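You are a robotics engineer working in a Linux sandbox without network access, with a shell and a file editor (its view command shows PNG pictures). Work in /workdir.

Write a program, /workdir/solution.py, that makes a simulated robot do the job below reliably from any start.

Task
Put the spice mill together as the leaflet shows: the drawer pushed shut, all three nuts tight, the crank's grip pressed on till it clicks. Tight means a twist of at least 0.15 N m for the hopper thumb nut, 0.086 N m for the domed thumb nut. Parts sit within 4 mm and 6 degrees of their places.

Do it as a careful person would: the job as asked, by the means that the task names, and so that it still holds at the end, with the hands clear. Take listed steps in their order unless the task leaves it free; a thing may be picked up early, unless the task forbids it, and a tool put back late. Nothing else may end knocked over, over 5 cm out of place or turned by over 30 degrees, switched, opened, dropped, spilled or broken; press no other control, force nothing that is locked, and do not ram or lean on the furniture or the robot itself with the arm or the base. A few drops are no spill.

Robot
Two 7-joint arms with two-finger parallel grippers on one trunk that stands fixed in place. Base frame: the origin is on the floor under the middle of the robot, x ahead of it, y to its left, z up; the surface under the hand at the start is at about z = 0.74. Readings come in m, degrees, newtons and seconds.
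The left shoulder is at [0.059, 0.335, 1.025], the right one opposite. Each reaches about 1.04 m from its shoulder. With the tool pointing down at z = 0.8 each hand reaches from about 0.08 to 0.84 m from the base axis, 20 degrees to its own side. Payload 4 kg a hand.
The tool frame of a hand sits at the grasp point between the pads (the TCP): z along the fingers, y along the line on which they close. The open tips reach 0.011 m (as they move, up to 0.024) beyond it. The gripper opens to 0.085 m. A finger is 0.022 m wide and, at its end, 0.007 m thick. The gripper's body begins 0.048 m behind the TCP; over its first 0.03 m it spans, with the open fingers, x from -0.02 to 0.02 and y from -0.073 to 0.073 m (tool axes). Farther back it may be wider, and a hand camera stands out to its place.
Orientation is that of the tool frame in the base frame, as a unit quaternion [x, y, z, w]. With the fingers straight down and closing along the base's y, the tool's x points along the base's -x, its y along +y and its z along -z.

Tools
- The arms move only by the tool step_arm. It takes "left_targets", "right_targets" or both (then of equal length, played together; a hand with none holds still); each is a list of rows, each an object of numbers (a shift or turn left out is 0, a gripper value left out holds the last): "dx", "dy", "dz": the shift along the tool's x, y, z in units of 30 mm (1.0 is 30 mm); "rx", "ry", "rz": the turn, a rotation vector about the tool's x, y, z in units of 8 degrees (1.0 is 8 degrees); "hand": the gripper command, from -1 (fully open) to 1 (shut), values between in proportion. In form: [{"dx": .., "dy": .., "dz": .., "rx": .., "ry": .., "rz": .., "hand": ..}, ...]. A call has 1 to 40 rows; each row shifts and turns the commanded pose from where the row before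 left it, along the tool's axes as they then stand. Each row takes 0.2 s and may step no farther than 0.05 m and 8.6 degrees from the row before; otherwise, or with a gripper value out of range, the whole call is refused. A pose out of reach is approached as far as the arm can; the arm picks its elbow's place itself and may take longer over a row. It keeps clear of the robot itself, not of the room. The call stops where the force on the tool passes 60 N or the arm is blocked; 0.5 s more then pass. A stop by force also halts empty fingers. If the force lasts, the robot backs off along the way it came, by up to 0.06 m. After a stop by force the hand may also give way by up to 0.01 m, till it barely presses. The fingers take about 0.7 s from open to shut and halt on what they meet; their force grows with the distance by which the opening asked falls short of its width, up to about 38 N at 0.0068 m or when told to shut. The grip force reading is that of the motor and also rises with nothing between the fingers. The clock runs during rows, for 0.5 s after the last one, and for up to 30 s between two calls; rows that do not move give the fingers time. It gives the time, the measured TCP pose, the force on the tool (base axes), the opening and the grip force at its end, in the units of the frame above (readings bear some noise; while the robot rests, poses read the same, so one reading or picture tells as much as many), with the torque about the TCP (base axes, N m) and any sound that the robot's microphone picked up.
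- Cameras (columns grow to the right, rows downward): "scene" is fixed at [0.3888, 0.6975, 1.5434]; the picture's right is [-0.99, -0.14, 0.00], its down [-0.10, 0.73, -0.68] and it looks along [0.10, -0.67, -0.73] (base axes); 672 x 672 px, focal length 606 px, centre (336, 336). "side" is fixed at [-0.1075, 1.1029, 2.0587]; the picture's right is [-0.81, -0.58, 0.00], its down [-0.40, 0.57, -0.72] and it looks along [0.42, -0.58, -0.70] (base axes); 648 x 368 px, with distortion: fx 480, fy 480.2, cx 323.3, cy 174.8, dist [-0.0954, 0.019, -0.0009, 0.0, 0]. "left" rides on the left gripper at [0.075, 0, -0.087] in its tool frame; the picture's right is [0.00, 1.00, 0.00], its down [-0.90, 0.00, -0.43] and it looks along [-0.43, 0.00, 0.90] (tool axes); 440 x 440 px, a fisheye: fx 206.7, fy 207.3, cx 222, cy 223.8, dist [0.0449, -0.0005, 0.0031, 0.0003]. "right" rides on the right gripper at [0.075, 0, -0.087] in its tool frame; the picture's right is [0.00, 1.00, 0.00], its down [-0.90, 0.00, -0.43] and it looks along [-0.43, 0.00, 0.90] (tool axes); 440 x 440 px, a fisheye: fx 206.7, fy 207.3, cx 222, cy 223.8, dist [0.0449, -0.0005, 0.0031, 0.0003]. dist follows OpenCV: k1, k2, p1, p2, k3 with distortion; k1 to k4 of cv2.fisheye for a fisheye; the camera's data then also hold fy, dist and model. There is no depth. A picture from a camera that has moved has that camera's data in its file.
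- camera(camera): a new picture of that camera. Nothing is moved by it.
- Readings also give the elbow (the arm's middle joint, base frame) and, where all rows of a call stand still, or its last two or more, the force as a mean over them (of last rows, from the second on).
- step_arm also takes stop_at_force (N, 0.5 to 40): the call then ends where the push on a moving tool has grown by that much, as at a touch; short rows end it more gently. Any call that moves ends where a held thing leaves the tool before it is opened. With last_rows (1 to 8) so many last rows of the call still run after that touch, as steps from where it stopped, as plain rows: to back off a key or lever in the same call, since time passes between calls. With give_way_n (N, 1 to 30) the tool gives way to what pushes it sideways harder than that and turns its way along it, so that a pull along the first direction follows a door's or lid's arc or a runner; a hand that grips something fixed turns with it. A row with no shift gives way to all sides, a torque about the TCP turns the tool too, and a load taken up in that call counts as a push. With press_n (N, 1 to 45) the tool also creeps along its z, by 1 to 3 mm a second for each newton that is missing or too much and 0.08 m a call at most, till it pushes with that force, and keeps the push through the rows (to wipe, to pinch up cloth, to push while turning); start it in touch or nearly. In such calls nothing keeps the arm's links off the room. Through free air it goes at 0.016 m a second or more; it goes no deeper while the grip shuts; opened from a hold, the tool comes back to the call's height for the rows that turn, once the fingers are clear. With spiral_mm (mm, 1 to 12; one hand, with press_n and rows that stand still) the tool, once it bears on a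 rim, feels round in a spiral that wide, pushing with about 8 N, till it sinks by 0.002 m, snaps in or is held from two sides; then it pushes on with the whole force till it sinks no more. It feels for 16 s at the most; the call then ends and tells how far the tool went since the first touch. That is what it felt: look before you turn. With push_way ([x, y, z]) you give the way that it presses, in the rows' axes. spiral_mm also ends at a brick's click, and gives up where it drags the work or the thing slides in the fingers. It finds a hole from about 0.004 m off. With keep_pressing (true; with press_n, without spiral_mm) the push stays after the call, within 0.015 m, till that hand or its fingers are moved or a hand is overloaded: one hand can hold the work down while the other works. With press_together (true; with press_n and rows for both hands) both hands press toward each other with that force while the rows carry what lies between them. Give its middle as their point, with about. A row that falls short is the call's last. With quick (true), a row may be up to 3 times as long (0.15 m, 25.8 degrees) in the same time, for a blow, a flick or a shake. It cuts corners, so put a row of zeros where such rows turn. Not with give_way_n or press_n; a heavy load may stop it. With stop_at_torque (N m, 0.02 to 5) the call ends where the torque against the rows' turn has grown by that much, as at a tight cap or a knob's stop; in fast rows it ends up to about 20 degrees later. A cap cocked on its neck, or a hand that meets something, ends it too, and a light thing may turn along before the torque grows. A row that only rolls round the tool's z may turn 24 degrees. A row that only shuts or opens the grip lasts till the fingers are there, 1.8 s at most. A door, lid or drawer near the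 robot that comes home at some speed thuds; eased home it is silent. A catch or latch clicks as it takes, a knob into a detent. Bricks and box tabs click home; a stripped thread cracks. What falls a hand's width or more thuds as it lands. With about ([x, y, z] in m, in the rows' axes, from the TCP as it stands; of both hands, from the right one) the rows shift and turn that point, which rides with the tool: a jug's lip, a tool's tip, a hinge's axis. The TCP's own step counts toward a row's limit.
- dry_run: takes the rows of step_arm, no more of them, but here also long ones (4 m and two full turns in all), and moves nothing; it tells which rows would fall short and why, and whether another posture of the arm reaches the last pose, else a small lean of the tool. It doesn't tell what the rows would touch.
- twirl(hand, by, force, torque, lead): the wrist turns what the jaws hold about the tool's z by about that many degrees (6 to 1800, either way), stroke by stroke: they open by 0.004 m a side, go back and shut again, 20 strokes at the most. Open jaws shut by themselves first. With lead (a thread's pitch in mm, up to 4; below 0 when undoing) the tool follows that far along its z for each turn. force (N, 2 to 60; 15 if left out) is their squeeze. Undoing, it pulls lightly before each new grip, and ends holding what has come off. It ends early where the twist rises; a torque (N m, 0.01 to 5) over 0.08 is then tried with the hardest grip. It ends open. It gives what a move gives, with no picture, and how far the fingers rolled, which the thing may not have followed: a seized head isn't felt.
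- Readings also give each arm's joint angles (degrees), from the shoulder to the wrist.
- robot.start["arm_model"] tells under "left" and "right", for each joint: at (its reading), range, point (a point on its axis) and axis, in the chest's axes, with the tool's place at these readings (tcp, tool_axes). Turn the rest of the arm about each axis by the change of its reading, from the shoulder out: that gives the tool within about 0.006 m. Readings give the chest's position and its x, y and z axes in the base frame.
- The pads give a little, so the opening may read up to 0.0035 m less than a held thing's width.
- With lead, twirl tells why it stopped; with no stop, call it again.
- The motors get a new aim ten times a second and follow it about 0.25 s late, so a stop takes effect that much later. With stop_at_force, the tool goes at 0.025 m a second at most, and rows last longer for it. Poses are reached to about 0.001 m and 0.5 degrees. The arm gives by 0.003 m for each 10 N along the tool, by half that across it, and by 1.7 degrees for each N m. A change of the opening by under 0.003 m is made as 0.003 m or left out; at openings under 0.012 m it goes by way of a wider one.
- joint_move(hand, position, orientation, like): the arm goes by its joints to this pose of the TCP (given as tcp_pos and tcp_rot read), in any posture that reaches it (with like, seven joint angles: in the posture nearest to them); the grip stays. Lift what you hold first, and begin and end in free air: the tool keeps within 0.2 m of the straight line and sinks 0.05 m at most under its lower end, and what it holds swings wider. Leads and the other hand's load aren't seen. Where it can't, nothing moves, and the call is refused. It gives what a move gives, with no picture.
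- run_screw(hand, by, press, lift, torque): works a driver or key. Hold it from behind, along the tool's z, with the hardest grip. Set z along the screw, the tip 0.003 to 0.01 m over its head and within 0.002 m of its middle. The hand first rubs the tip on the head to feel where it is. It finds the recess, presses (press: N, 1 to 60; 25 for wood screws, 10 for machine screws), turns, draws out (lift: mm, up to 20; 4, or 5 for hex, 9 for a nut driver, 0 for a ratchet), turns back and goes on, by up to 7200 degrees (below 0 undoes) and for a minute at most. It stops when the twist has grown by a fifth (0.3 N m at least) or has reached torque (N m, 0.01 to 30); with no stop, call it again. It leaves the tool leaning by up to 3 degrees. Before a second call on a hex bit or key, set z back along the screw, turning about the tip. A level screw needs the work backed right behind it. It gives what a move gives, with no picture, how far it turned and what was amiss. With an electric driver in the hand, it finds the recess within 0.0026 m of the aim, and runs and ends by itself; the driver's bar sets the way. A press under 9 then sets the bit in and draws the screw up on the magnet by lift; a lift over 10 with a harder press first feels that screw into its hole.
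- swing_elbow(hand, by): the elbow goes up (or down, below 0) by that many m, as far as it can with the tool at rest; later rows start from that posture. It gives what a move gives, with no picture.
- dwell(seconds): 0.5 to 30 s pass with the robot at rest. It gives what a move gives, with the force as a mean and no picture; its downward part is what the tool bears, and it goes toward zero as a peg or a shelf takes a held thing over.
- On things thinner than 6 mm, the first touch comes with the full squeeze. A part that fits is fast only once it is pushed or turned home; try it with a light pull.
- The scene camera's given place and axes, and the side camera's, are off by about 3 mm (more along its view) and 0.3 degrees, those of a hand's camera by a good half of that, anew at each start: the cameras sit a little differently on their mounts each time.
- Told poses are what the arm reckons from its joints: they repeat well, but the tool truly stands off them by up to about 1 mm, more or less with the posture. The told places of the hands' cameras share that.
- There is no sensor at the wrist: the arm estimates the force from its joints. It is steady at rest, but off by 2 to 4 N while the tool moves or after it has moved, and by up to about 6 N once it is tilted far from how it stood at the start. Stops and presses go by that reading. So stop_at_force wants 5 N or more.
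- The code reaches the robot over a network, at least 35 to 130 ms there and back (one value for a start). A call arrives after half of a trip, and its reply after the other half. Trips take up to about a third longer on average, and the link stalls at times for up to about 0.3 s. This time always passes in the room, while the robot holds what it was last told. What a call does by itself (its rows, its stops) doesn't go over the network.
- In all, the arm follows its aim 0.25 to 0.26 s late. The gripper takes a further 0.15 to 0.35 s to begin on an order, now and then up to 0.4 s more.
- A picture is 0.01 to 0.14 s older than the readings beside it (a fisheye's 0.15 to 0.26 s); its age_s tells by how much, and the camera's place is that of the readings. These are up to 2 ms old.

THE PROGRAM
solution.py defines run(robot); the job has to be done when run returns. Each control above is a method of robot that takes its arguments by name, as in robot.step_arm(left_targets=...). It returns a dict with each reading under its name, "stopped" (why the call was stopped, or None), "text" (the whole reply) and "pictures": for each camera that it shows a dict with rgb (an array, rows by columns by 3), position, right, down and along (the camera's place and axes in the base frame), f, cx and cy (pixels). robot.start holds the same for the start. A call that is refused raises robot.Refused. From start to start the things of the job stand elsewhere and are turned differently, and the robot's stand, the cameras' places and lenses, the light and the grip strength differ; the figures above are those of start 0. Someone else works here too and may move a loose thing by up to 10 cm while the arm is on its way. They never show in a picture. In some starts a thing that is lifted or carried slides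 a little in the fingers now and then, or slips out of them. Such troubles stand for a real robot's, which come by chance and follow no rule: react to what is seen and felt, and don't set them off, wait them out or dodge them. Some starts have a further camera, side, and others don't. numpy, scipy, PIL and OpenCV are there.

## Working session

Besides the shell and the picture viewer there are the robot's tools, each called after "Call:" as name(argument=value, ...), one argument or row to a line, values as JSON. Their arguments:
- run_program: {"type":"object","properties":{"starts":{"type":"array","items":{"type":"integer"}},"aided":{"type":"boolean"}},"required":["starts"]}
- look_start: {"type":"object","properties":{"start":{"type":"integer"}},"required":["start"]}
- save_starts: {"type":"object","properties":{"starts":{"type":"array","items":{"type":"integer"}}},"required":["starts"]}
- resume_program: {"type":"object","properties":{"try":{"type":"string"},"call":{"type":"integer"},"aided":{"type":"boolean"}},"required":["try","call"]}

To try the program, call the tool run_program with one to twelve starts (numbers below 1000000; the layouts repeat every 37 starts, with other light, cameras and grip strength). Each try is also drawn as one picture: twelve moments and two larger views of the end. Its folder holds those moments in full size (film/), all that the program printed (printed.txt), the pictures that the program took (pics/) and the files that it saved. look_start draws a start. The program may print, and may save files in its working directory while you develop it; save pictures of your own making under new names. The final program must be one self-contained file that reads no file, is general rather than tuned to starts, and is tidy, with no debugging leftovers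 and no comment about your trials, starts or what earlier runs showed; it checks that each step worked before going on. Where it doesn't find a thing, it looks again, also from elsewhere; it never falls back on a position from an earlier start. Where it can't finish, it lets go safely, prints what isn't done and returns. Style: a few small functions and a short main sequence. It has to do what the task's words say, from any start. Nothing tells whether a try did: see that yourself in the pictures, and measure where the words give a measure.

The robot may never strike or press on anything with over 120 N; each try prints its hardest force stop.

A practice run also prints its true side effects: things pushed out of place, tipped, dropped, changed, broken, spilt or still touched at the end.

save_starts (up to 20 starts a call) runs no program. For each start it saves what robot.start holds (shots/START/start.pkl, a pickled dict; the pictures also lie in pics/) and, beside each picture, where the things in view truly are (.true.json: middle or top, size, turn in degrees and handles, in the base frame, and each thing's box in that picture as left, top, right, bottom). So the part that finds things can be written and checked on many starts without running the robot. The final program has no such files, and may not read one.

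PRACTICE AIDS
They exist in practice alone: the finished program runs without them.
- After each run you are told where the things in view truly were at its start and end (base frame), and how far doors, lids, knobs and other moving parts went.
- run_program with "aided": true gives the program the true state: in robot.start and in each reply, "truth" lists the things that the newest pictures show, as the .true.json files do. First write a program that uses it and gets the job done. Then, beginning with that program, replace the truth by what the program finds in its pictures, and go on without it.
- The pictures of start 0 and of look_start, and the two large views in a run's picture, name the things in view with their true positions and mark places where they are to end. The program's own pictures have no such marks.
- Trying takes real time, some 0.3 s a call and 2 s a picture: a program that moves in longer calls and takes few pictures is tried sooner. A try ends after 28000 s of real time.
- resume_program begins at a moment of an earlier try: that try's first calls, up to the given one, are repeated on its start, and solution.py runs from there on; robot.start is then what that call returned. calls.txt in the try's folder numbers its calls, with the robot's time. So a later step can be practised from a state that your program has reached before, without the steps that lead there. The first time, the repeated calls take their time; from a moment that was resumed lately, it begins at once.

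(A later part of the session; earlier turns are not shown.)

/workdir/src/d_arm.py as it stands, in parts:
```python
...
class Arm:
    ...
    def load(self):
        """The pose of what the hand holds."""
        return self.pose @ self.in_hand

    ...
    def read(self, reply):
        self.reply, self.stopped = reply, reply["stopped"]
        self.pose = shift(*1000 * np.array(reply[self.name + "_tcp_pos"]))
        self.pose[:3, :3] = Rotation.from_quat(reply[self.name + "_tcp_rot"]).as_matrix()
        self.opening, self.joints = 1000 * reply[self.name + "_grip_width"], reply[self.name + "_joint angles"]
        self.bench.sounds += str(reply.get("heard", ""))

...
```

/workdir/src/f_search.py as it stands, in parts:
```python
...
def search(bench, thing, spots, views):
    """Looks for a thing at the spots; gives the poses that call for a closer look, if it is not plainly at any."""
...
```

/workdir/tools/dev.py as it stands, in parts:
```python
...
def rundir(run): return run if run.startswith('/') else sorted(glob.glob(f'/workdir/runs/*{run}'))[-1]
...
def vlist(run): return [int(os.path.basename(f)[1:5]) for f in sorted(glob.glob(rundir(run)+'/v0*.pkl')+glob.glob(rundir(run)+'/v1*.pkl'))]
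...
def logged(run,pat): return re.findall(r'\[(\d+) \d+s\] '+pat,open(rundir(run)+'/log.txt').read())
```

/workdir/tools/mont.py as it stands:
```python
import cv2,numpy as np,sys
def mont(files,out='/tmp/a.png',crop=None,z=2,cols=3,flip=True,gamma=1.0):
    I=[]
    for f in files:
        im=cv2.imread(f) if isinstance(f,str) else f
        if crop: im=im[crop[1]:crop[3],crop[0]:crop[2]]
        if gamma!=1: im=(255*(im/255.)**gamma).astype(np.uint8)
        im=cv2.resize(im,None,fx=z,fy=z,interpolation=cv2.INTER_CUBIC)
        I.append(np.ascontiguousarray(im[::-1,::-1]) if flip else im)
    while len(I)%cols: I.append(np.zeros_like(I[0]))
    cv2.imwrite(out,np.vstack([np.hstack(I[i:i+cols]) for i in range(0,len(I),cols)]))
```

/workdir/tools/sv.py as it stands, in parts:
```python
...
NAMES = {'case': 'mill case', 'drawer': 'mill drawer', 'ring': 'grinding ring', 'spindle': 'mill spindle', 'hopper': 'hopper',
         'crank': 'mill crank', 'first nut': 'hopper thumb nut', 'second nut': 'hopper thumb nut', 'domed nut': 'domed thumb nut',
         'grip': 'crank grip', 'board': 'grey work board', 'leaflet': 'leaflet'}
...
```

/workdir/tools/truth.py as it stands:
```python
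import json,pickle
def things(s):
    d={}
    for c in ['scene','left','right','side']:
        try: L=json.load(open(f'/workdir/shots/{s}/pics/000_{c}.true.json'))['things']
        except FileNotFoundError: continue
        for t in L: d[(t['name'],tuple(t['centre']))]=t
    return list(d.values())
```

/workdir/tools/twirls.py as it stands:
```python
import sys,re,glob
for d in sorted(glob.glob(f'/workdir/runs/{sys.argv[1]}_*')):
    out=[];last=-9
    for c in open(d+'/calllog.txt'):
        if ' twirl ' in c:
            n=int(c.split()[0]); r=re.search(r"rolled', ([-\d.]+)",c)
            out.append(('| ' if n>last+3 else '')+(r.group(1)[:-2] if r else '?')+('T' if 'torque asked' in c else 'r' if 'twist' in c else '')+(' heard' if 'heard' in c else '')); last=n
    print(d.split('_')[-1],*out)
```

```bash
cd /workdir; cat > tools/tr.sh <<'E'
for d in runs/$1_*; do echo "== ${d##*_}: $(grep -c STEP $d/log.txt) steps; $(grep -ho 'OFFSET [-0-9]*' $d/log.txt | tr '\n' ' ') $(grep -h TIGHT $d/log.txt | sed 's/.* //' | tr '\n' ' ')"; grep -E "TROUBLE|GAVE|CRASH" $d/log.txt | sed "s/^\[\([0-9]*\) [0-9]*s\] TROUBLE/\1/; s/'//g; s/, line, follow, check_load//" | cut -c1-150 | uniq -c -f1 | sed 's/^ *//' | head -${2:-9}; done
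E
bash tools/tr.sh 038
```

```text
== start100: 13 steps; OFFSET 0 OFFSET -6 OFFSET -6  2161.0 2145.0 2215.0 
1 561 the grip is not where it was [fit_grip, mount, fetch, set_aside, pick, come_down, sight]
== start103: 13 steps; OFFSET 0 OFFSET -6  2137.0 2132.0 2200.0 
1 336 the second nut slipped out of the fingers [fit_nut, mount, fetch, set_aside, put_down, go, follow, check_load]
== start105: 3 steps;  
1 167 the case slipped out of the fingers [place_case, put_down, go, follow, check_load]
1 258 the drawer slipped out of the fingers [insert_drawer, go, follow, check_load]
1 379 the right hand did not get to its goal: None [survey, look_closer, peek_round, peek, go]
1 495 the left hand did not get to its goal: None [survey, look_closer, peek_round, peek, go]
1 500 the left hand did not get to its goal: None [survey, tour_board, tour, go]
3 630 there is no room for the case [insert_drawer, place_case, plan_site]
2 864 the fingers met something at the crank [insert_drawer, place_case, set_aside, pick, come_down]
1 1031 the crank is not where it was [insert_drawer, place_case, set_aside, pick, come_down, sight]
1 [1031 1863s] GAVE UP slide the drawer in
== start107: 13 steps; OFFSET 0 OFFSET -6  2144.0 2129.0 2214.0 
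1 372 it found no way there; nothing moved [fit_nut, mount, fetch, set_aside, put_down, go, settle, _answer]
1 444 the second nut slipped out of the fingers [fit_nut, mount, lower, go, follow, check_load]
1 556 the case is not where it was [fit_crank, square_spindle, sight]
== start74: 4 steps;  
10 242 the front of the case could not be seen [shut_drawer, drawer_out]
1 [923 1533s] GAVE UP push the drawer shut
== start76: 4 steps;  
10 163 the drawer is not shut [shut_drawer]
1 [600 884s] GAVE UP push the drawer shut
== start77: 13 steps; OFFSET 0 OFFSET -6  2134.0 2130.0 2189.0 
== start82: 13 steps; OFFSET 0 OFFSET -6  2144.0 2147.0 2204.0 
1 219 the ring slipped out of the fingers [mount, lower, go, follow, check_load]
2 298 the fingers did not close on the spindle [mount, fetch, set_aside, pick]
1 439 the spindle slipped out of the fingers [mount, fetch, set_aside, pick, rise]
1 745 the domed nut slipped out of the fingers [fit_dome, mount, lower, go, follow, check_load]
1 833 the domed nut slipped out of the fingers [fit_dome, mount, fetch, pick, rise]
== start90: 4 steps;  
10 187 the front of the case could not be seen [shut_drawer, drawer_out]
1 [948 1689s] GAVE UP push the drawer shut
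== start91: 4 steps;  
10 201 the drawer is not shut [shut_drawer]
1 [690 1121s] GAVE UP push the drawer shut
== start95: 13 steps; OFFSET 0 OFFSET -6  2133.0 2162.0 2190.0 
== start98: 13 steps; OFFSET 0 OFFSET -7  2139.0 2152.0 2199.0 
```

```bash
cd /workdir && sed -n 1,200p runs/038_start105/log.txt | cut -c1-190 | grep -v "^\[.*confirm.* moved \[ *-\?0\.[0-9]* *-\?0\.[0-9]* *-\?0\.[0-9]*\]" | sed -n 14,95p
```

```text
[77 152s] closer domed nut [551.5 -81.5 756.5] yaw 86.5 tilt 118.0 to -93 0.76 err [0.2 0.2 0.3] tilt 118 yaw -29.0
[93 189s] closer first nut [440.3 -15.7 752. ] yaw 0.0 tilt 0.0 0.72 err [0.5 0.5 0.7] tilt 0 yaw 8.0
[93 189s] checkpoint 01
[93 189s] STEP stand the case in reach
[99 209s] confirm case 0.75 moved [1.5 0.1 0. ] 0.1 err [1.3 0.3 0.4] tilt 0 dyaw 179.6 
[99 209s] openness 0.12
[108 228s] confirm case 0.78 moved [-2.3  0.3  0. ] 0.3 err [-1.   0.6  0.4] tilt 0 dyaw 179.3 
[108 228s] openness 0.70
[108 228s] plan_site [628.8  20.9 752. ] yaw -15.7 tilt 0.0 ['hopper', 'domed nut'] 9s
[108 228s] plan_move hopper left from [676.8  10.8 752. ] yaw 88.9 tilt 0.0 to [601.6 334.2 752. ] yaw 180.0 tilt 0.0 leans 0 0 w 22 2s
[108 228s] pick hopper left [676.8  10.8 752. ] yaw 88.9 tilt 0.0
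[113 245s] confirm hopper 0.86 moved [-0.6  0.4 -0. ] 0.0 err [-0.1  1.4  0.3] tilt 0 dyaw -0.1 
[115 248s] confirm hopper 0.85 moved [ 0.1  0.1 -0. ] 0.0 err [-0.   1.5  0.3] tilt 0 dyaw -0.1 
[119 252s] in hand hopper [-0.2 -0.  -0. ] [-0.  0.  0.] support 0.78 474 w 20.9 err [-0.2  1.7  0.3] tilt 0 dyaw -0.1
[121 254s] in hand hopper [ 0.1 -0.  -0.1] [0.  0.1 0. ] support 0.77 474 w 20.9 err [-0.7  1.3  1.2] tilt 0 dyaw -0.1
[125 262s] in hand hopper [ 0.1 -0.   2.8] [0.  0.1 0. ] support 0.71 482 w 20.9 err [-0.8 -0.   1.3] tilt 0 dyaw -0.2
[130 268s] confirm hopper 0.85 moved [-0.  -0.2  0. ] 0.3 err [-0.7 -0.2  0.3] tilt 0 dyaw -0.3 
[130 268s] plan_site [628.8  20.9 752. ] yaw -15.7 tilt 0.0 ['domed nut'] 6s
[130 268s] plan_move domed nut left from [551.5 -81.5 756.5] yaw 86.5 tilt 118.0 to -93 to [442.3  66.7 764. ] yaw -80.0 tilt 90.0 to -80 leans 8 20 w 24 3s
[130 268s] pick domed nut left [551.5 -81.5 756.5] yaw 86.5 tilt 118.0 to -93
[141 292s] in hand domed nut [ 0.1 -0.  -0. ] [ 0. -0. -0.] support 0.64 63 w 23.2 err [ 0.3  1.4 -0.4] tilt 118 yaw -30.0
[143 294s] in hand domed nut [-0.   0.  -0.1] [ 0.  0. -0.] support 0.69 63 w 23.2 err [0.4 1.5 0.1] tilt 118 yaw -30.0
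[147 299s] in hand domed nut [-0. -0.  0.] [ 0.   0.1 -0. ] support 0.71 63 w 23.2 err [ 0.3 -0.4 -0.7] tilt 88 yaw 12.0
[152 305s] plan_site [628.8  20.9 752. ] yaw -15.7 tilt 0.0 [] 5s
[152 305s] pick case left [498.7 219.  752. ] yaw 81.3 tilt 0.0
[157 318s] confirm case 0.85 moved [ 1.1 -0.3 -0. ] 0.1 err [-0.5  1.2  0.4] tilt 0 dyaw -0.6 
[159 320s] confirm case 0.83 moved [-0.2 -0.2 -0. ] 0.0 err [-0.8  1.   0.4] tilt 0 dyaw -0.7 
[163 326s] in hand case [-0.2  0.2 -0. ] [-0. -0.  0.] support 0.77 325 w 51.9 err [-1.   0.9  0.4] tilt 0 dyaw -0.7
[165 328s] in hand case [-0.   0.  -0.1] [-0. -0.  0.] support 0.77 325 w 51.9 err [-0.4  1.1  0.5] tilt 0 dyaw -0.7
[167 330s] TROUBLE the case slipped out of the fingers ['place_case', 'put_down', 'go', 'follow', 'check_load']
Trouble: the case slipped out of the fingers
[207 372s] confirm drawer 0.77 moved [-0.   0.3  0. ] 0.3 err [-1.3  0.8  0.1] tilt 0 dyaw -0.6 
[207 372s] confirm hopper 0.80 moved [-0.5 -0.5  0. ] 0.4 err [-1.2 -0.7  0.3] tilt 0 dyaw 0.1 
[207 372s] confirm crank 0.80 moved [-0.2  0.1  0. ] 0.3 err [ 0.2  0.7 -0.2] tilt 0 dyaw 0.0 
[207 372s] confirm ring 0.78 moved [-0.3  0.3  0. ] 0.0 err [-1.  -0.3 -0.1] tilt 0 yaw -10.0 
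[207 372s] confirm spindle 0.61 moved [-0.4  0.5  0. ] 0.0 err [-0.3 -0.4 -0.3] tilt 0 yaw 128.0 
[207 372s] confirm first nut 0.78 moved [-0.4  0.3  0. ] 0.0 err [0.1 0.8 0.7] tilt 0 yaw 8.0 
[207 372s] confirm second nut 0.68 moved [-0.7 -0.6  0. ] 0.0 err [-0.3 -0.2  0.7] tilt 0 yaw 86.0 
[207 372s] search case [505.5 211.7 752. ] yaw 78.1 tilt 0.0 0.59 err [-0.8  0.2  0.4] tilt 0 dyaw 0.1 
[216 409s] confirm case 0.81 moved [-0.1  1.5  0. ] 0.5 err [-0.9  1.6  0.4] tilt 0 dyaw -0.4 
[216 409s] openness 0.78
[221 420s] confirm case 0.51 moved [ 2.4 -0.5 -0. ] 0.2 err [1.5 1.2 0.4] tilt 0 dyaw -0.2 
[221 420s] openness 0.16
[221 420s] plan_site [628.8  20.9 752. ] yaw -15.7 tilt 0.0 [] 5s
[221 420s] pick case left [507.8 212.7 752. ] yaw 77.8 tilt 0.0
[226 436s] confirm case 0.85 moved [-1.7  0.5 -0. ] 0.0 err [-0.1  1.6  0.4] tilt 0 dyaw -0.3 
[228 438s] confirm case 0.83 moved [-0.2 -0.2 -0. ] 0.0 err [-0.3  1.5  0.4] tilt 0 dyaw -0.2 
[232 444s] in hand case [ 0.1 -0.2 -0. ] [ 0. -0. -0.] support 0.77 325 w 51.9 err [-0.2  1.3  0.4] tilt 0 dyaw -0.2
[234 446s] in hand case [ 0.1  0.  -0.2] [ 0.  0. -0.] support 0.78 323 w 51.9 err [-1.6  1.4 -0.3] tilt 0 dyaw -0.2
[238 451s] in hand case [ 0.4 -0.   0.3] [0.  0.2 0. ] support 0.69 325 w 51.9 err [0.4 2.2 0.1] tilt 2 dyaw 0.3
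[243 457s] confirm case 0.83 moved [-0.3  0.1 -0. ] 0.0 err [1.  1.3 0.4] tilt 0 dyaw 0.3 
[243 457s] plan_site stay [] 4s
[243 457s] checkpoint 02
[243 457s] STEP slide the drawer in
[243 457s] pick drawer left [455.2 400.  752. ] yaw 99.4 tilt 0.0
[248 470s] confirm drawer 0.75 moved [-0.3  0.1 -0. ] 0.1 err [-1.6  0.9  0.1] tilt 0 dyaw -0.5 
[254 477s] in hand drawer [-0.5 -0.1  0. ] [-0. -0. -0.] support 0.63 271 w 4.9 err [-0.5  0.4  0.1] tilt 0 dyaw -0.5
[256 479s] in hand drawer [-0.1 -0.   1. ] [-0.  -0.2 -0. ] support 0.66 271 w 4.9 err [-1.2 -0.4 -0.2] tilt 0 dyaw -0.3
[258 489s] TROUBLE the drawer slipped out of the fingers ['insert_drawer', 'go', 'follow', 'check_load']
Trouble: the drawer slipped out of the fingers
[298 534s] search case [649.2  42.2 752. ] yaw -51.3 tilt 0.0 0.70 err [0.7 0.1 0.4] tilt 0 dyaw -0.3 
[298 534s] search drawer None 0.29  [array([576.3, -38.3, 752. ])]
[298 534s] search hopper None 0.24  
[298 534s] search grip None 0.41  [array([ 502.3, -184.9,  749. ]), array([522.3, -31.2, 783.4])]
[298 534s] search domed nut [453.4 -28.1 752. ] yaw -0.0 tilt 0.0 0.57 err [-0.4  2.1 -1.3] tilt 90 yaw 12.0 [array([453.4, -28.1, 752. ])]
[298 534s] search crank None 0.30  [array([648.6, 134. , 752. ]), array([509.4, -79.4, 746.1]), array([ 442.5, -102.9,  752. ])]
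[298 534s] search ring [582.5 350.3 752. ] yaw -0.0 tilt 0.0 0.83 err [-0.3  0.5 -0.1] tilt 0 yaw -6.0 
[298 534s] search spindle [681.6 226.9 752. ] yaw -0.0 tilt 0.0 0.62 err [-0.2  1.  -0.3] tilt 0 yaw 131.0 
[298 534s] search first nut [639.1 138.4 752. ] yaw -0.1 tilt 0.0 0.64 err [0.3 0.6 0.7] tilt 0 yaw 136.0 
[298 534s] search second nut [ 448.6 -106.6  740. ] yaw -0.0 tilt 0.0 0.47 err [ -1.2  -3.4 -11.3] tilt 0 yaw 11.0 [array([ 448.6, -106.6,  740. ]), array([740.3,  29.1, 764.6]), array([868.
[313 584s] closer drawer None 0.28 
[328 615s] closer grip [ 490.9 -152.4  749.3] yaw -77.9 tilt 80.8 to -79 0.63 err [ 0.6 -1.  -1. ] tilt 90 yaw -168.0
[343 641s] closer domed nut [451.8 -19.7 764.3] yaw -82.4 tilt 89.9 to -77 0.63 err [ 0.4 -0.1  0.1] tilt 90 yaw 12.0
[375 713s] closer crank None 0.24 
[379 733s] TROUBLE the right hand did not get to its goal: None ['survey', 'look_closer', 'peek_round', 'peek', 'go']
Trouble: the right hand did not get to its goal: None
[423 781s] confirm case 0.72 moved [1.5 1.4 0. ] 0.9 err [1.2 0.5 0.4] tilt 0 dyaw -0.2 
[423 781s] confirm domed nut 0.71 moved [-6.2 12.1 -0.1] 5.3 err [ 0.2 -0.1 -0. ] tilt 90 yaw 8.0 
[423 781s] confirm spindle 0.63 moved [-0.3 -0.8  0. ] 0.0 err [-0.6  0.2 -0.3] tilt 0 yaw 131.0 
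[423 781s] confirm first nut 0.82 moved [0.5 0.5 0. ] 0.0 err [0.8 1.1 0.7] tilt 0 yaw 136.0 
[423 781s] search drawer [ 431.8 -115.2  752. ] yaw -146.6 tilt 0.0 0.78 err [-0.3 -0.2  0.1] tilt 0 dyaw -0.6 
[423 781s] search hopper None 0.25  [array([533.6,  51.9, 760. ])]
```

View /workdir/runs/038_start105/film.png

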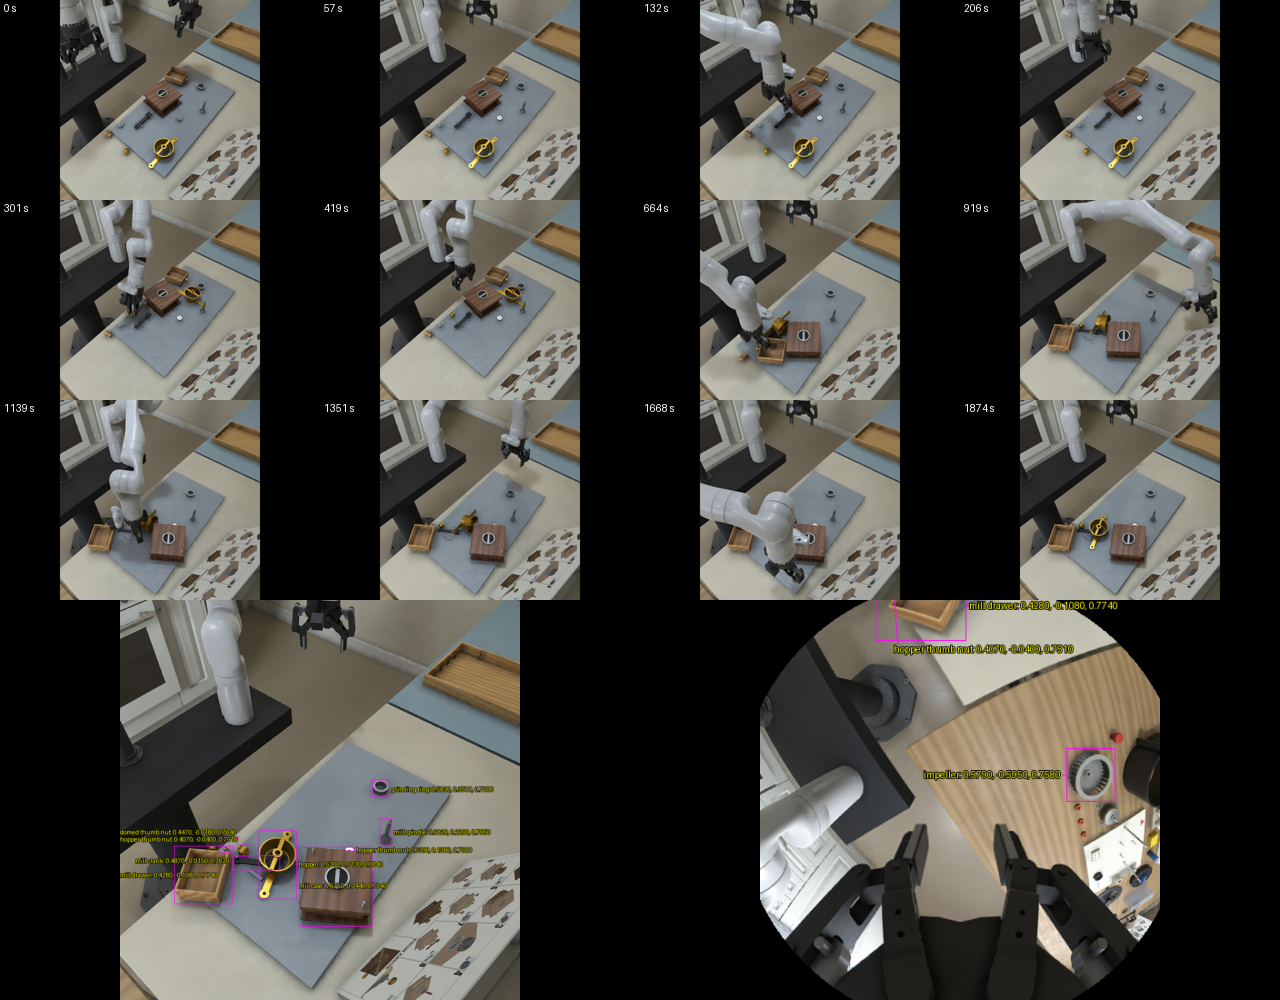

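```bash
cd /workdir && grep -E "^(25[4-9]|26[0-3]) " runs/038_start105/calllog.txt | cut -c1-420; cat > /tmp/t.py <<'E'
import sys; sys.path.insert(0,'/workdir/tools')
from dev import *
run='038_start105'
for n in (243,256,*[n for n in vlist(run) if n>258][:8]):
    d=pickle.load(open(f'{rundir(run)}/v{n:04d}.pkl','rb'))
    print(n,[(t['name'].split()[-1][:5],*np.round(np.array(t['centre'])*1000).astype(int).tolist(),int(t['yaw']),t['tilt']) for t in d['truth'] if abs(t['centre'][1])<.5 and t['name'].split()[-1] in ('board','hopper','case','drawer','ring','crank')])
E
python3 /tmp/t.py; ls runs/038_start105/film; sed -n 258p runs/038_start105/calls.txt | cut -c1-300
```

```text
255 479.0 step_arm {'left_targets': 4} p=[503.8 407.9 824.8] w=4.9 F=[0.1, 0.5, 0.0] T=[-0.11, 0.02, -0.13] j=[  1  35  16 104 -14  42 -77]  
257 dry 'every row is in reach'
258 489.2 step_arm {'left_targets': 36} p=[ 578.7 -156.4  820.6] w=0.0 F=[0.9, -0.6, 1.0] T=[-0.01, 0.04, -0.13] j=[ 42  71  -7  24   6  84 -29] stopped in row 36 (left hand): the held thing left the tool; the commanded pose is now the measured one 
259 490.4 step_arm {'left_targets': 1} p=[ 578.6 -157.2  821.8] w=9.6 F=[0.8, -3.0, 2.4] T=[0.23, 0.25, -0.2] j=[ 42  71  -7  24   6  85 -29]  
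260 491.8 step_arm {'left_targets': 4} p=[ 578.4 -156.5  860.5] w=9.9 F=[0.1, 0.8, 0.1] T=[-0.17, 0.04, -0.15] j=[ 42  70  -7  19   6  90 -29]  
261 493.6 step_arm {'left_targets': 1} p=[ 578.5 -156.4  860.5] w=84.7 F=[0.2, -0.1, 0.7] T=[-0.17, 0.14, -0.21] j=[ 42  70  -7  19   6  91 -29]  
262 dry 'every row is in reach'
263 500.0 step_arm {'left_targets': 28} p=[479.6 430.2 905. ] w=85.3 F=[1.4, -0.7, 1.5] T=[0.13, 0.26, -0.1] j=[-33  28 -28 101  16  54  89]  
243 [('case', 628, 20, 794, -16, 0), ('drawe', 465, 401, 774, 100, 0), ('ring', 600, 429, 760, -10, 0), ('hoppe', 602, 334, 779, 0, 0), ('crank', 504, 67, 770, -91, 0), ('board', 587, 233, 750, -91, 0)]
256 [('case', 628, 20, 794, -16, 0), ('drawe', 465, 401, 788, 100, 0), ('ring', 600, 429, 760, -10, 0), ('hoppe', 512, 295, 779, 3, 0), ('crank', 504, 67, 770, -91, 0), ('board', 587, 233, 750, -91, 0)]
265 [('case', 649, 42, 794, -51, 0), ('drawe', 564, -42, 800, -50, 46), ('ring', 583, 350, 760, -6, 0), ('hoppe', 523, 41, 791, 51, 67), ('crank', 506, -36, 770, -89, 9), ('board', 582, 154, 750, -88, 0)]
269 [('case', 649, 42, 794, -51, 0), ('drawe', 564, -42, 800, -50, 46), ('ring', 583, 350, 760, -6, 0), ('hoppe', 523, 41, 791, 51, 67), ('crank', 506, -36, 770, -89, 9), ('board', 582, 154, 750, -88, 0)]
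273 [('case', 649, 42, 794, -51, 0), ('drawe', 564, -42, 800, -50, 46), ('ring', 583, 350, 760, -6, 0), ('hoppe', 523, 41, 791, 51, 67), ('crank', 506, -36, 770, -89, 9), ('board', 582, 154, 750, -88, 0)]
277 [('case', 649, 42, 794, -51, 0), ('drawe', 564, -42, 800, -50, 46), ('ring', 583, 350, 760, -6, 0), ('hoppe', 523, 41, 791, 51, 67), ('crank', 506, -36, 770, -89, 9), ('board', 582, 154, 750, -88, 0)]
286 [('case', 649, 42, 794, -51, 0), ('drawe', 564, -42, 800, -50, 46), ('ring', 583, 350, 760, -6, 0), ('hoppe', 523, 41, 791, 51, 67), ('crank', 506, -36, 770, -89, 9), ('board', 582, 154, 750, -88, 0)]
290 [('case', 649, 42, 794, -51, 0), ('drawe', 564, -42, 800, -50, 46), ('ring', 583, 350, 760, -6, 0), ('hoppe', 523, 41, 791, 51, 67), ('crank', 506, -36, 770, -89, 9), ('board', 582, 154, 750, -88, 0)]
294 [('case', 649, 42, 794, -51, 0), ('drawe', 564, -42, 800, -50, 46), ('ring', 583, 350, 760, -6, 0), ('hoppe', 523, 41, 791, 51, 67), ('crank', 506, -36, 770, -89, 9), ('board', 582, 154, 750, -88, 0)]
298 [('case', 649, 42, 794, -51, 0), ('drawe', 564, -42, 800, -50, 46), ('ring', 583, 350, 760, -6, 0), ('hoppe', 523, 41, 791, 51, 67), ('crank', 506, -36, 770, -89, 9), ('board', 582, 154, 750, -88, 0)]
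00_0s.png
01_57s.png
02_132s.png
03_206s.png
04_301s.png
05_419s.png
06_664s.png
07_919s.png
08_1139s.png
09_1351s.png
10_1668s.png
11_1874s.png
258 489.2 s step_arm
```

```bash
cd /workdir && cat > tools/events.py <<'E'
# things that jumped between two pictures without being held, and slips with their outcome
import sys; sys.path.insert(0,'/workdir/tools')
from dev import *
from sv import NAMES
for d in sorted(sum([glob.glob(f'/workdir/runs/{r}_*') for r in sys.argv[1:]],[])):
    log=open(d+'/log.txt').read(); calls={int(c.split()[0]):c for c in open(d+'/calllog.txt')}
    picks=[(int(n),NAMES[t]) for n,t in re.findall(r'\[(\d+) \d+s\] pick (.*?) (?:left|right)',log)]
    slips=[(int(n),NAMES[t]) for n,t in re.findall(r'\[(\d+) \d+s\] TROUBLE the (.*?) slipped',log)]
    last={}; out=[]
    for f in sorted(glob.glob(d+'/v*.pkl')):
        n=int(f[-8:-4]); v=pickle.load(open(f,'rb')); T=[t for t in v['truth'] or [] if t['name'] in NAMES.values() and abs(t['centre'][1])<.56]
        for t in T:
            k=t['name']; c=np.array(t['centre'])*1000
            if k=='hopper thumb nut': continue
            if k in last:
                m,c0,tl,held=last[k]; s=[a for a,b in slips if m<=a<=n and b==k]
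                if s: out.append(f"slip {k.split()[-1]} z{re.search(r'p=.\s*\S+\s+\S+\s+(\d+)',calls[s[0]]).group(1)} went {np.hypot(*(c-c0)[:2]):.0f} tilt {tl}>{t['tilt']}")
                elif np.hypot(*(c-c0)[:2])>15 and not held and not (v['held'] and NAMES[v['held']]==k) and not (k=='mill drawer' and abs(c[2]-782)<2):
                    out.append(f"JUMP {k.split()[-1]} {m}-{n} by {np.hypot(*(c-c0)[:2]):.0f} z{c[2]:.0f} (going for {[b.split()[-1] for a,b in picks if a<n][-1:]})")
            last[k]=n,c,t['tilt'],bool(v['held']) and NAMES[v['held']]==k
    print(d[14:],'; '.join(out[:7]))
E
python3 tools/events.py 027 028 038 2>&1 | cut -c1-420
```

```text
027_start0 slip drawer z822 went 0 tilt 0>0; slip drawer z822 went 1 tilt 0>0
027_start1 JUMP case 151-154 by 15 z794 (going for ['drawer'])
027_start2 slip drawer z864 went 39 tilt 0>0
027_start27 
027_start3 JUMP case 115-118 by 15 z794 (going for ['drawer']); JUMP case 122-125 by 16 z794 (going for ['drawer']); JUMP case 143-146 by 15 z794 (going for ['drawer']); JUMP case 487-490 by 17 z794 (going for ['drawer']); JUMP case 494-497 by 15 z794 (going for ['drawer']); JUMP case 508-511 by 16 z794 (going for ['drawer']); JUMP case 515-518 by 18 z794 (going for ['drawer'])
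027_start30 
027_start35 
027_start4 JUMP grip 225-242 by 73 z753 (going for ['drawer'])
028_start1 
028_start2 slip crank z793 went 0 tilt 0>0; slip crank z860 went 15 tilt 0>0; slip crank z858 went 9 tilt 0>0; slip grip z787 went 17 tilt 78>180
028_start27 
028_start3 slip ring z797 went 17 tilt 19>22
028_start30 
028_start35 
028_start4 
028_start5 
038_start100 JUMP grip 133-137 by 73 z753 (going for ['ring']); JUMP grip 137-139 by 79 z752 (going for ['ring'])
038_start103 
038_start105 slip case z877 went 8 tilt 0>0; JUMP hopper 243-248 by 98 z779 (going for ['drawer']); JUMP case 256-265 by 30 z794 (going for ['drawer']); slip drawer z820 went 454 tilt 0>46; JUMP ring 256-265 by 81 z760 (going for ['drawer']); JUMP spindle 256-265 by 74 z795 (going for ['drawer']); JUMP hopper 256-265 by 254 z791 (going for ['drawer'])
038_start107 JUMP case 541-556 by 17 z794 (going for ['nut']); JUMP ring 541-556 by 19 z826 (going for ['nut']); JUMP spindle 541-556 by 18 z861 (going for ['nut']); JUMP hopper 541-556 by 17 z845 (going for ['nut'])
038_start74 
038_start76 
038_start77 
038_start82 slip ring z823 went 31 tilt 0>0; slip spindle z785 went 2 tilt 98>98; slip nut z863 went 7 tilt 0>0; slip nut z796 went 0 tilt 0>0
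038_start90 
038_start91 
038_start95 
038_start98 
```

```bash
cd /workdir && grep -E "^(53[0-9]|54[0-9]|55[0-6]) " runs/038_start107/calllog.txt | cut -c1-250; grep -E "^\[(5[2-5][0-9]) " runs/038_start107/log.txt | cut -c1-170
```

```text
530 1059.2 joint_move {'hand': 'left'} p=[433.6 219.4 871.9] w=21.6 F=[-0.4, 0.6, -1.0] T=[-0.46, -0.14, -0.04] j=[  0  26 -22 111  14  45  -2]  
531 1061.7 step_arm {'left_targets': 7, 'stop_at_force': 5} p=[433.7 218.8 861.2] w=21.6 F=[-0.6, 0.3, -1.2] T=[-0.15, -0.15, 0.13] j=[  1  28 -21 112  14  43  -2] stopped in row 7 (left hand): the force on the tool changed by as much as was asked; t
532 1062.9 step_arm {'left_targets': 1} p=[433.7 218.8 861.2] w=32.5 F=[-0.6, -0.2, -1.6] T=[-0.1, -0.18, 0.14] j=[  1  28 -21 112  14  43  -2]  
533 1064.8 step_arm {'left_targets': 6} p=[433.2 218.5 910.8] w=32.5 F=[0.7, 0.1, -2.6] T=[-0.21, 0.06, -0.05] j=[ -1  22 -23 108  11  52   1]  
535 1069.5 step_arm {'left_targets': 1} p=[433.6 218.7 911.1] w=36.4 F=[0.5, -0.4, -3.5] T=[-0.12, -0.05, 0.03] j=[ -1  22 -23 108  11  52   0]  
536 dry 'every row is in reach'
537 1070.5 step_arm {'left_targets': 1} p=[432.8 219.2 910.1] w=36.4 F=[-0.1, -0.1, -2.5] T=[-0.19, -0.09, 0.04] j=[ -1  22 -23 109  11  51   1]  
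538 1071.3 joint_move {'hand': 'left'} p=[433.  219.3 910.3] w=36.4 F=[0.2, -0.5, -2.6] T=[-0.15, -0.03, -0.03] j=[ -1  22 -23 109  11  51   1]  
540 1073.4 step_arm {'left_targets': 3} p=[433.  219.3 882.1] w=36.4 F=[0.5, -0.9, -1.0] T=[-0.11, 0.1, 0.03] j=[  0  25 -22 111  12  46   0]  
542 1075.9 step_arm {'left_targets': 5, 'stop_at_force': 7} p=[432.8 218.9 860.2] w=36.4 F=[0.6, 0.0, -0.5] T=[-0.24, 0.04, 0.19] j=[  1  27 -21 112  14  43  -1]  
543 1076.8 joint_move {'hand': 'left'} p=[433.  218.9 860.7] w=36.4 F=[0.5, 0.2, -0.4] T=[-0.28, 0.02, 0.19] j=[  1  27 -21 112  14  42  -1]  
544 1078.4 step_arm {'left_targets': 1} p=[433.  219.  860.7] w=21.6 F=[-0.3, 0.4, 2.3] T=[-0.29, -0.02, 0.17] j=[  1  27 -21 112  14  42  -1]  
545 1080.2 step_arm {'left_targets': 6, 'press_n': 4} p=[433.  218.7 860.1] w=21.3 F=[0.9, -2.0, 3.5] T=[-0.05, 0.13, -0.04] j=[ -5  29 -29 112  19  44  23]  
546 1126.0 twirl {'hand': 'left', 'by': 580, 'lead': 1.0, 'force': 15, 'torque': 0.2} p=[432.9 219.8 857.7] w=32.5 F=[0.4, 0.3, -1.6] T=[-0.16, 0.11, 0.12] j=[ -8  30 -34 112  24  45  58]  [('fingers rolled', 580.0), ('strokes', 5)]
547 1172.5 twirl {'hand': 'left', 'by': 580, 'lead': 1.0, 'force': 15, 'torque': 0.2} p=[432.7 220.7 855.9] w=32.5 F=[-0.5, -1.3, -1.5] T=[-0.14, -0.12, 0.01] j=[-13  33 -42 113  31  46  91]  [('fingers rolled', 580.0), ('strokes', 5)]
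548 1218.9 twirl {'hand': 'left', 'by': 580, 'lead': 1.0, 'force': 15, 'torque': 0.2} p=[431.3 221.5 853.9] w=32.5 F=[-0.5, -0.1, -2.2] T=[-0.17, -0.27, 0.03] j=[-19  36 -52 113  39  49 125]  [('fingers rolled', 580.0), ('strokes', 5)]
549 1260.0 twirl {'hand': 'left', 'by': 580, 'lead': 1.0, 'force': 15, 'torque': 0.2} p=[431.9 221.9 851.4] w=32.5 F=[-1.1, -0.1, -1.3] T=[-0.35, -0.37, -0.03] j=[-21  38 -55 114  42  49 133] the twist at the wrist rose to the torque asked for [('fin
550 1271.2 twirl {'hand': 'left', 'by': 580, 'lead': 1.0, 'force': 15, 'torque': 0.2} p=[432.1 222.5 851.6] w=32.5 F=[-0.2, -0.2, -0.5] T=[-0.17, -0.1, 0.08] j=[-21  38 -55 114  42  50 135] the twist at the wrist rose to the torque asked for [('finge
551 1273.0 step_arm {'left_targets': 6} p=[432.1 222.4 901.4] w=32.5 F=[-0.5, -0.6, -2.6] T=[-0.14, -0.26, 0.03] j=[-25  34 -61 110  36  57 140]  
552 1274.4 step_arm {'left_targets': 1} p=[432.2 222.2 901.1] w=18.5 F=[-0.4, -0.4, -2.4] T=[-0.15, -0.25, 0.02] j=[-25  34 -61 110  36  57 140]  
553 dry 'every row is in reach'
554 1280.7 step_arm {'left_targets': 26} p=[489.9 164.9 931. ] w=18.5 F=[-0.9, -0.6, -0.9] T=[0.01, -0.19, 0.1] j=[  9  28 -17  93   9  60  -1]  
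555 1281.6 joint_move {'hand': 'left'} p=[489.6 165.7 930.3] w=18.5 F=[-0.2, -0.8, -1.2] T=[-0.01, -0.05, 0.17] j=[  9  28 -17  94   9  60  -1]  
[521 1045s] in hand second nut [-0.2  0.   0. ] [ 0.  0. -0.] support 0.60 65 w 21.6 err [-0.1 -0.3 -0.3] tilt 0 yaw -7.0
[523 1047s] in hand second nut [-0.  -0.  -0.1] [ 0.  0. -0.] support 0.78 64 w 21.6 err [ 0.6 -0.1  0.1] tilt 0 yaw -7.0
[527 1055s] in hand second nut [-0.   0.   0.3] [-0. -0.  0.] support 0.71 65 w 21.6 err [-0.2 -0.6 -0.3] tilt 0 yaw 10.0
[527 1055s] confirm case 0.80 moved [ 0.1 -0.6 -0. ] 0.1 err [ 1.3 -0.9  0.4] tilt 0 dyaw -0.2 
[529 1057s] in hand second nut [-0.  0.  0.] [-0. -0.  0.] support 0.73 65 w 21.6 err [-0.2 -0.2  0.2] tilt 0 yaw 10.0
[529 1057s] confirm case 0.81 moved [-0.3  0.2 -0. ] 0.0 err [ 1.  -0.7  0.4] tilt 0 dyaw -0.2 
[531 1062s] sink second nut 0.3
[531 1062s] leave second nut at [-0.  -0.3  0.3] yaw -0.2 tilt 0.2
[534 1065s] confirm case 0.81 moved [ 0.1 -0.2 -0. ] 0.1 err [ 1.2 -0.8  0.4] tilt 0 dyaw -0.4 
[534 1065s] left second nut credit 0.78 err [-0.2 -1.  -0.8] tilt 0 yaw 10.0
[539 1071s] confirm second nut 0.78 moved [ 0.   0.2 -0. ] 0.0 err [-0.2 -0.8 -0.8] tilt 0 yaw 10.0 
[541 1073s] confirm second nut 0.79 moved [-0.  0. -0.] 0.0 err [-0.2 -0.8 -0.8] tilt 0 yaw 10.0 
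[551 1273s] TIGHT second nut 2129.0
[551 1273s] checkpoint 09
[551 1273s] STEP set the crank on
[556 1282s] confirm case 0.25 moved [0. 0. 0.] 0.0 err [16.2  8.2  0.4] tilt 0 dyaw 14.6 FAILED
[556 1282s] TROUBLE the case is not where it was ['fit_crank', 'square_spindle', 'sight']
```

```bash
cd /workdir && grep -E "^\[(1[0-4][0-9]|5[56][0-9]) " runs/038_start100/log.txt | cut -c1-170; python3 - <<'E'
import pickle,glob
for f in sorted(glob.glob('/workdir/runs/038_start100/v0*.pkl')):
    n=int(f[-8:-4])
    if 115<n<175: print(n,[(t['centre'],t['tilt']) for t in pickle.load(open(f,'rb'))['truth'] if t['name']=='crank grip'],end='; ')
E
grep -E "^(13[3-9]) " runs/038_start100/calllog.txt | cut -c1-200
```

```text
[108 212s] closer second nut [420.7  -7.9 752. ] yaw 0.0 tilt 0.0 0.69 err [0.9 0.3 0.7] tilt 0 yaw 21.0
[108 212s] checkpoint 01
[108 212s] STEP stand the case in reach
[113 222s] confirm case 0.55 moved [-0.2  1.4 -0. ] 0.1 err [1.6 1.3 0.4] tilt 0 dyaw 179.7 
[113 222s] openness 0.15
[122 239s] confirm case 0.76 moved [-1.4 -1.4 -0. ] 0.1 err [ 0.2 -0.   0.4] tilt 0 dyaw 179.6 
[122 239s] openness 0.90
[122 239s] plan_site [508.1 126.8 752. ] yaw -105.4 tilt 0.0 ['ring', 'spindle'] 15s
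[122 239s] plan_move ring right from [528.2  62.6 752. ] yaw 45.0 tilt 0.0 to [581.9 -23.7 752. ] yaw 20.0 tilt 0.0 leans 0 0 w 42 13s
[122 239s] pick ring right [528.2  62.6 752. ] yaw 45.0 tilt 0.0
[131 283s] confirm ring 0.69 moved [-0.4  0.7 -0. ] 0.0 err [ 0.9  0.6 -0.1] tilt 0 yaw 11.0 
[133 285s] confirm ring 0.69 moved [-0.1 -0.5 -0. ] 0.0 err [ 0.8  0.1 -0.1] tilt 0 yaw 11.0 
[137 290s] in hand ring [-0.5 -0.  -0. ] [-0. -0. -0.] support 0.66 155 w 42.0 err [-0.5  0.6 -0.1] tilt 0 yaw 11.0
[139 292s] in hand ring [ 0.  -0.  -0.2] [ 0. -0.  0.] support 0.60 155 w 42.0 err [-0.2 -0.1  0.8] tilt 0 yaw 11.0
[143 296s] in hand ring [ 0. -0. -0.] [ 0.  0. -0.] support 0.59 155 w 42.0 err [ 0.2  0.  -0.5] tilt 0 yaw -14.0
[148 302s] confirm ring 0.65 moved [ 0.6  1.4 -0. ] 0.0 err [ 0.6  0.9 -0.1] tilt 0 yaw -14.0 
[148 302s] plan_site [508.1 126.8 752. ] yaw -105.4 tilt 0.0 ['spindle'] 8s
[148 302s] plan_move spindle left from [553.8 121.3 752. ] yaw 152.2 tilt 0.0 to [ 581.3 -107.7  752. ] yaw 140.0 tilt 0.0 leans 0 0 w 10 5s
[148 302s] pick spindle left [553.8 121.3 752. ] yaw 152.2 tilt 0.0
[552 1514s] confirm case 0.77 moved [-0.2  0.2 -0. ] 0.0 err [0.5 0.4 0.4] tilt 0 dyaw 0.2 
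[552 1514s] reseat crank [ -0.4   0.8 128. ] yaw 48.2 tilt 0.0 support 0.57 298 err [ 0.7  0.6 -0.2] tilt 0 dyaw 0.4
[552 1514s] OFFSET -6 tilts 0 0
[552 1514s] plan_move grip left from [ 608.2 -179.5  761.8] yaw -172.3 tilt 79.5 to -170 to [ 511.  -135.2  752. ] yaw -140.0 tilt 0.0 leans 29 50 w 27 1s
[552 1514s] pick grip left [ 608.2 -179.5  761.8] yaw -172.3 tilt 79.5 to -170
[561 1534s] confirm grip 0.01 moved [0. 0. 0.] 0.0 err [-119.4   52.1   12.9] tilt 76 yaw 81.0 FAILED
[561 1534s] TROUBLE the grip is not where it was ['fit_grip', 'mount', 'fetch', 'set_aside', 'pick', 'come_down', 'sight']
122 [([0.59, -0.183, 0.765], 78)]; 131 [([0.59, -0.183, 0.765], 78)]; 133 [([0.59, -0.183, 0.765], 78)]; 137 [([0.631, -0.243, 0.753], 77)]; 139 [([0.71, -0.236, 0.752], 76)]; 143 [([0.71, -0.235, 0.752], 76)]; 148 [([0.71, -0.235, 0.752], 76)]; 157 [([0.71, -0.235, 0.752], 76)]; 159 [([0.71, -0.235, 0.752], 76)]; 163 [([0.71, -0.235, 0.752], 76)]; 165 [([0.71, -0.235, 0.752], 76)]; 169 [([0.71, -0.235, 0.752], 76)]; 174 [([0.71, -0.235, 0.752], 76)]; 134 287.7 step_arm {'right_targets': 5, 'stop_at_force': 7} p=[527.1  62.5 781.3] w=56.0 F=[0.8, 0.9, 2.2] T=[-0.12, 0.24, 0.0] j=[ 31  58 -20  67  20  59  -8]  
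135 288.6 joint_move {'hand': 'right'} p=[527.1  62.8 782.2] w=56.0 F=[0.8, 0.9, 2.1] T=[-0.13, 0.23, -0.01] j=[ 31  57 -20  67  20  59  -8]  
136 290.3 step_arm {'right_targets': 1} p=[527.5  62.3 782.3] w=42.0 F=[0.6, 1.2, 2.7] T=[-0.13, 0.3, 0.06] j=[ 31  57 -20  67  20  58  -7]  
138 292.3 step_arm {'right_targets': 4} p=[527.8  62.6 797. ] w=42.0 F=[1.1, 1.3, -2.5] T=[-0.04, 0.27, -0.22] j=[ 30  56 -20  66  19  60  -7]  
```

```bash
cd /workdir && python3 tools/twirls.py 038 | grep T; cat > /tmp/u.py <<'E'
import sys; sys.path.insert(0,'/workdir/tools')
from dev import *
for d in sorted(glob.glob('/workdir/runs/%s_*'%sys.argv[1])):
    ns=vlist(d); out=[]
    def case(seq):
        for n in seq:
            T=[t for t in pickle.load(open(f'{d}/v{n:04d}.pkl','rb'))['truth'] or [] if t['name']=='mill case']
            if T: return np.r_[np.array(T[0]['centre'][:2])*1000,T[0]['yaw']]
    for n,name in logged(d,'TIGHT (\w+)'):
        n=int(n); out.append(f"{name} {(case([k for k in ns if k>n])-case([k for k in ns if k<n][::-1])).round()}")
    if out: print(d[14:],*out)
E
python3 /tmp/u.py 038 2>&1 | grep -v Warn; grep -E "^(549|550) " runs/038_start107/calllog.txt | cut -c150-420; sed -n 1,40p exp/torq.py
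```

```text
start100 | 580 580 580 419T 2T | 580 580 580 403T 2T | 580 580 580 | 53T 2T
start103 | 580 580 580 396T 1T | 580 580 580 390T 2T | 580 580 580 | 38T 2T
start107 | 580 580 580 403T 1T | 580 580 580 388T 1T | 580 580 580 | 51T 3T
start77 | 580 580 580 393T 1T | 580 580 580 389T 1T | 580 580 580 | 27T 2T
start82 | 580 580 580 402T 2T | 580 580 580 405T 2T | 580 580 580 | 41T 3T
start95 | 580 580 580 391T 2T | 580 580 580 421T 1T | 580 580 580 | 28T 2T
start98 | 580 580 580 399T 0T | 580 580 580 412T 0T | 580 580 580 | 37T 2T
  for n,name in logged(d,'TIGHT (\w+)'):
038_start100 first [-1.  0. -1.] second [0. 0. 0.] domed [0. 0. 0.]
038_start103 first [-3. -1. -2.] second [0. 0. 0.] domed [0. 1. 0.]
038_start107 first [-1.  1.  0.] second [-15.  -9. -15.] domed [0. 0. 0.]
038_start77 first [0. 0. 0.] second [-1.  1. -1.] domed [0. 0. 0.]
038_start82 first [ 0. -2.  0.] second [0. 2. 0.] domed [0. 0. 0.]
038_start95 first [ 2.  0. -3.] second [-2.  2. -1.] domed [0. 0. 0.]
038_start98 first [ -1.   0. 360.] second [-1. -1.  0.] domed [0. 0. 0.]
37, -0.03] j=[-21  38 -55 114  42  49 133] the twist at the wrist rose to the torque asked for [('fingers rolled', 388.0), ('strokes', 4)]
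1, 0.08] j=[-21  38 -55 114  42  50 135] the twist at the wrist rose to the torque asked for [('fingers rolled', 1.0), ('strokes', 2)]
def tr(n):
    x=[t for t in truth_list() if t['name']==NAMES[n]]
    return [(np.array(t['centre'])*1000,t['tilt'],t['yaw']) for t in x]
def main(bench, left):
    grip, crank, case = bench.things['grip'], bench.things['crank'], bench.case
    arm = bench.arms[0]
    take_turn(arm, 0)
    top = apply(crank.pose, (CRANK_PIN, 0, 6 + 36))
    _, pose = easiest(arm, grip, grip.alike(grip.pose), grip.top_holds()[0])
    tool = pose @ grip.top_holds()[0]; tool[:3, 3] = top + (tip_reach(0) + 8) * Z
    arm.line(tool, 10); arm.settle(tool); arm.line(shift(z=-20) @ tool, 2, stop_at_force=5)
    for f in (12, 15, 18, 24):
        arm.follow([arm.aim] * 8, press_n=f); say(f, arm.reply.get('heard'))
        if arm.reply.get('heard'): break
    arm.rise(15, 5); arm.set_fingers(41); arm.look(); say(tr('grip'), tr('crank'))
    arm.line(shift(*(1.0, 2.0, -5)) @ pose @ grip.top_holds()[0], 5); arm.set_fingers(0)
    for k in range(4):
        arm.rise(1.5, 1); arm.look(); say('pull', arm.pose[:3, 3], arm.reply['left_ft_force'], tr('grip'), tr('crank'))
    arm.set_fingers(41); arm.rise(50, 10); arm.look(); say('free', tr('grip'), tr('crank'), tr('domed nut'))
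    for name, side in (('first nut', 1), ('second nut', -1)):
        nut = bench.things[name]; nut.seat = shift(side * STUD, side * STUD, NUT_SEAT); bench.put(case, case.pose)
        arm = bench.arms[1]; hold = nut.top_holds()[0]
        _, nut.pose = easiest(arm, nut, nut.alike(nut.pose), hold); come_down(arm, nut, hold)
        for by, tq in ([(-40, q) for q in (0.1, 0.13, 0.16, 0.19, 0.22, 0.26)] if side > 0 else [(60, q) for q in (0.2, 0.25, 0.3, 0.4, 0.6, 1.0)] + [(-40, q) for q in (0.2, 0.3, 0.4, 0.6)]):
            arm.read(ROBOT.twirl(hand=arm.name, by=by, lead=np.sign(by) * 1.0, force=15, torque=tq)); arm.aim = arm.pose; r = arm.reply
            arm.look(); say(name, by, tq, r['fingers rolled'], r.get('heard'), r['stopped'], [(t[0][2], t[2]) for t in tr(name)])
        arm.set_fingers(36); arm.rise(50, 10)
    arm.park()
```

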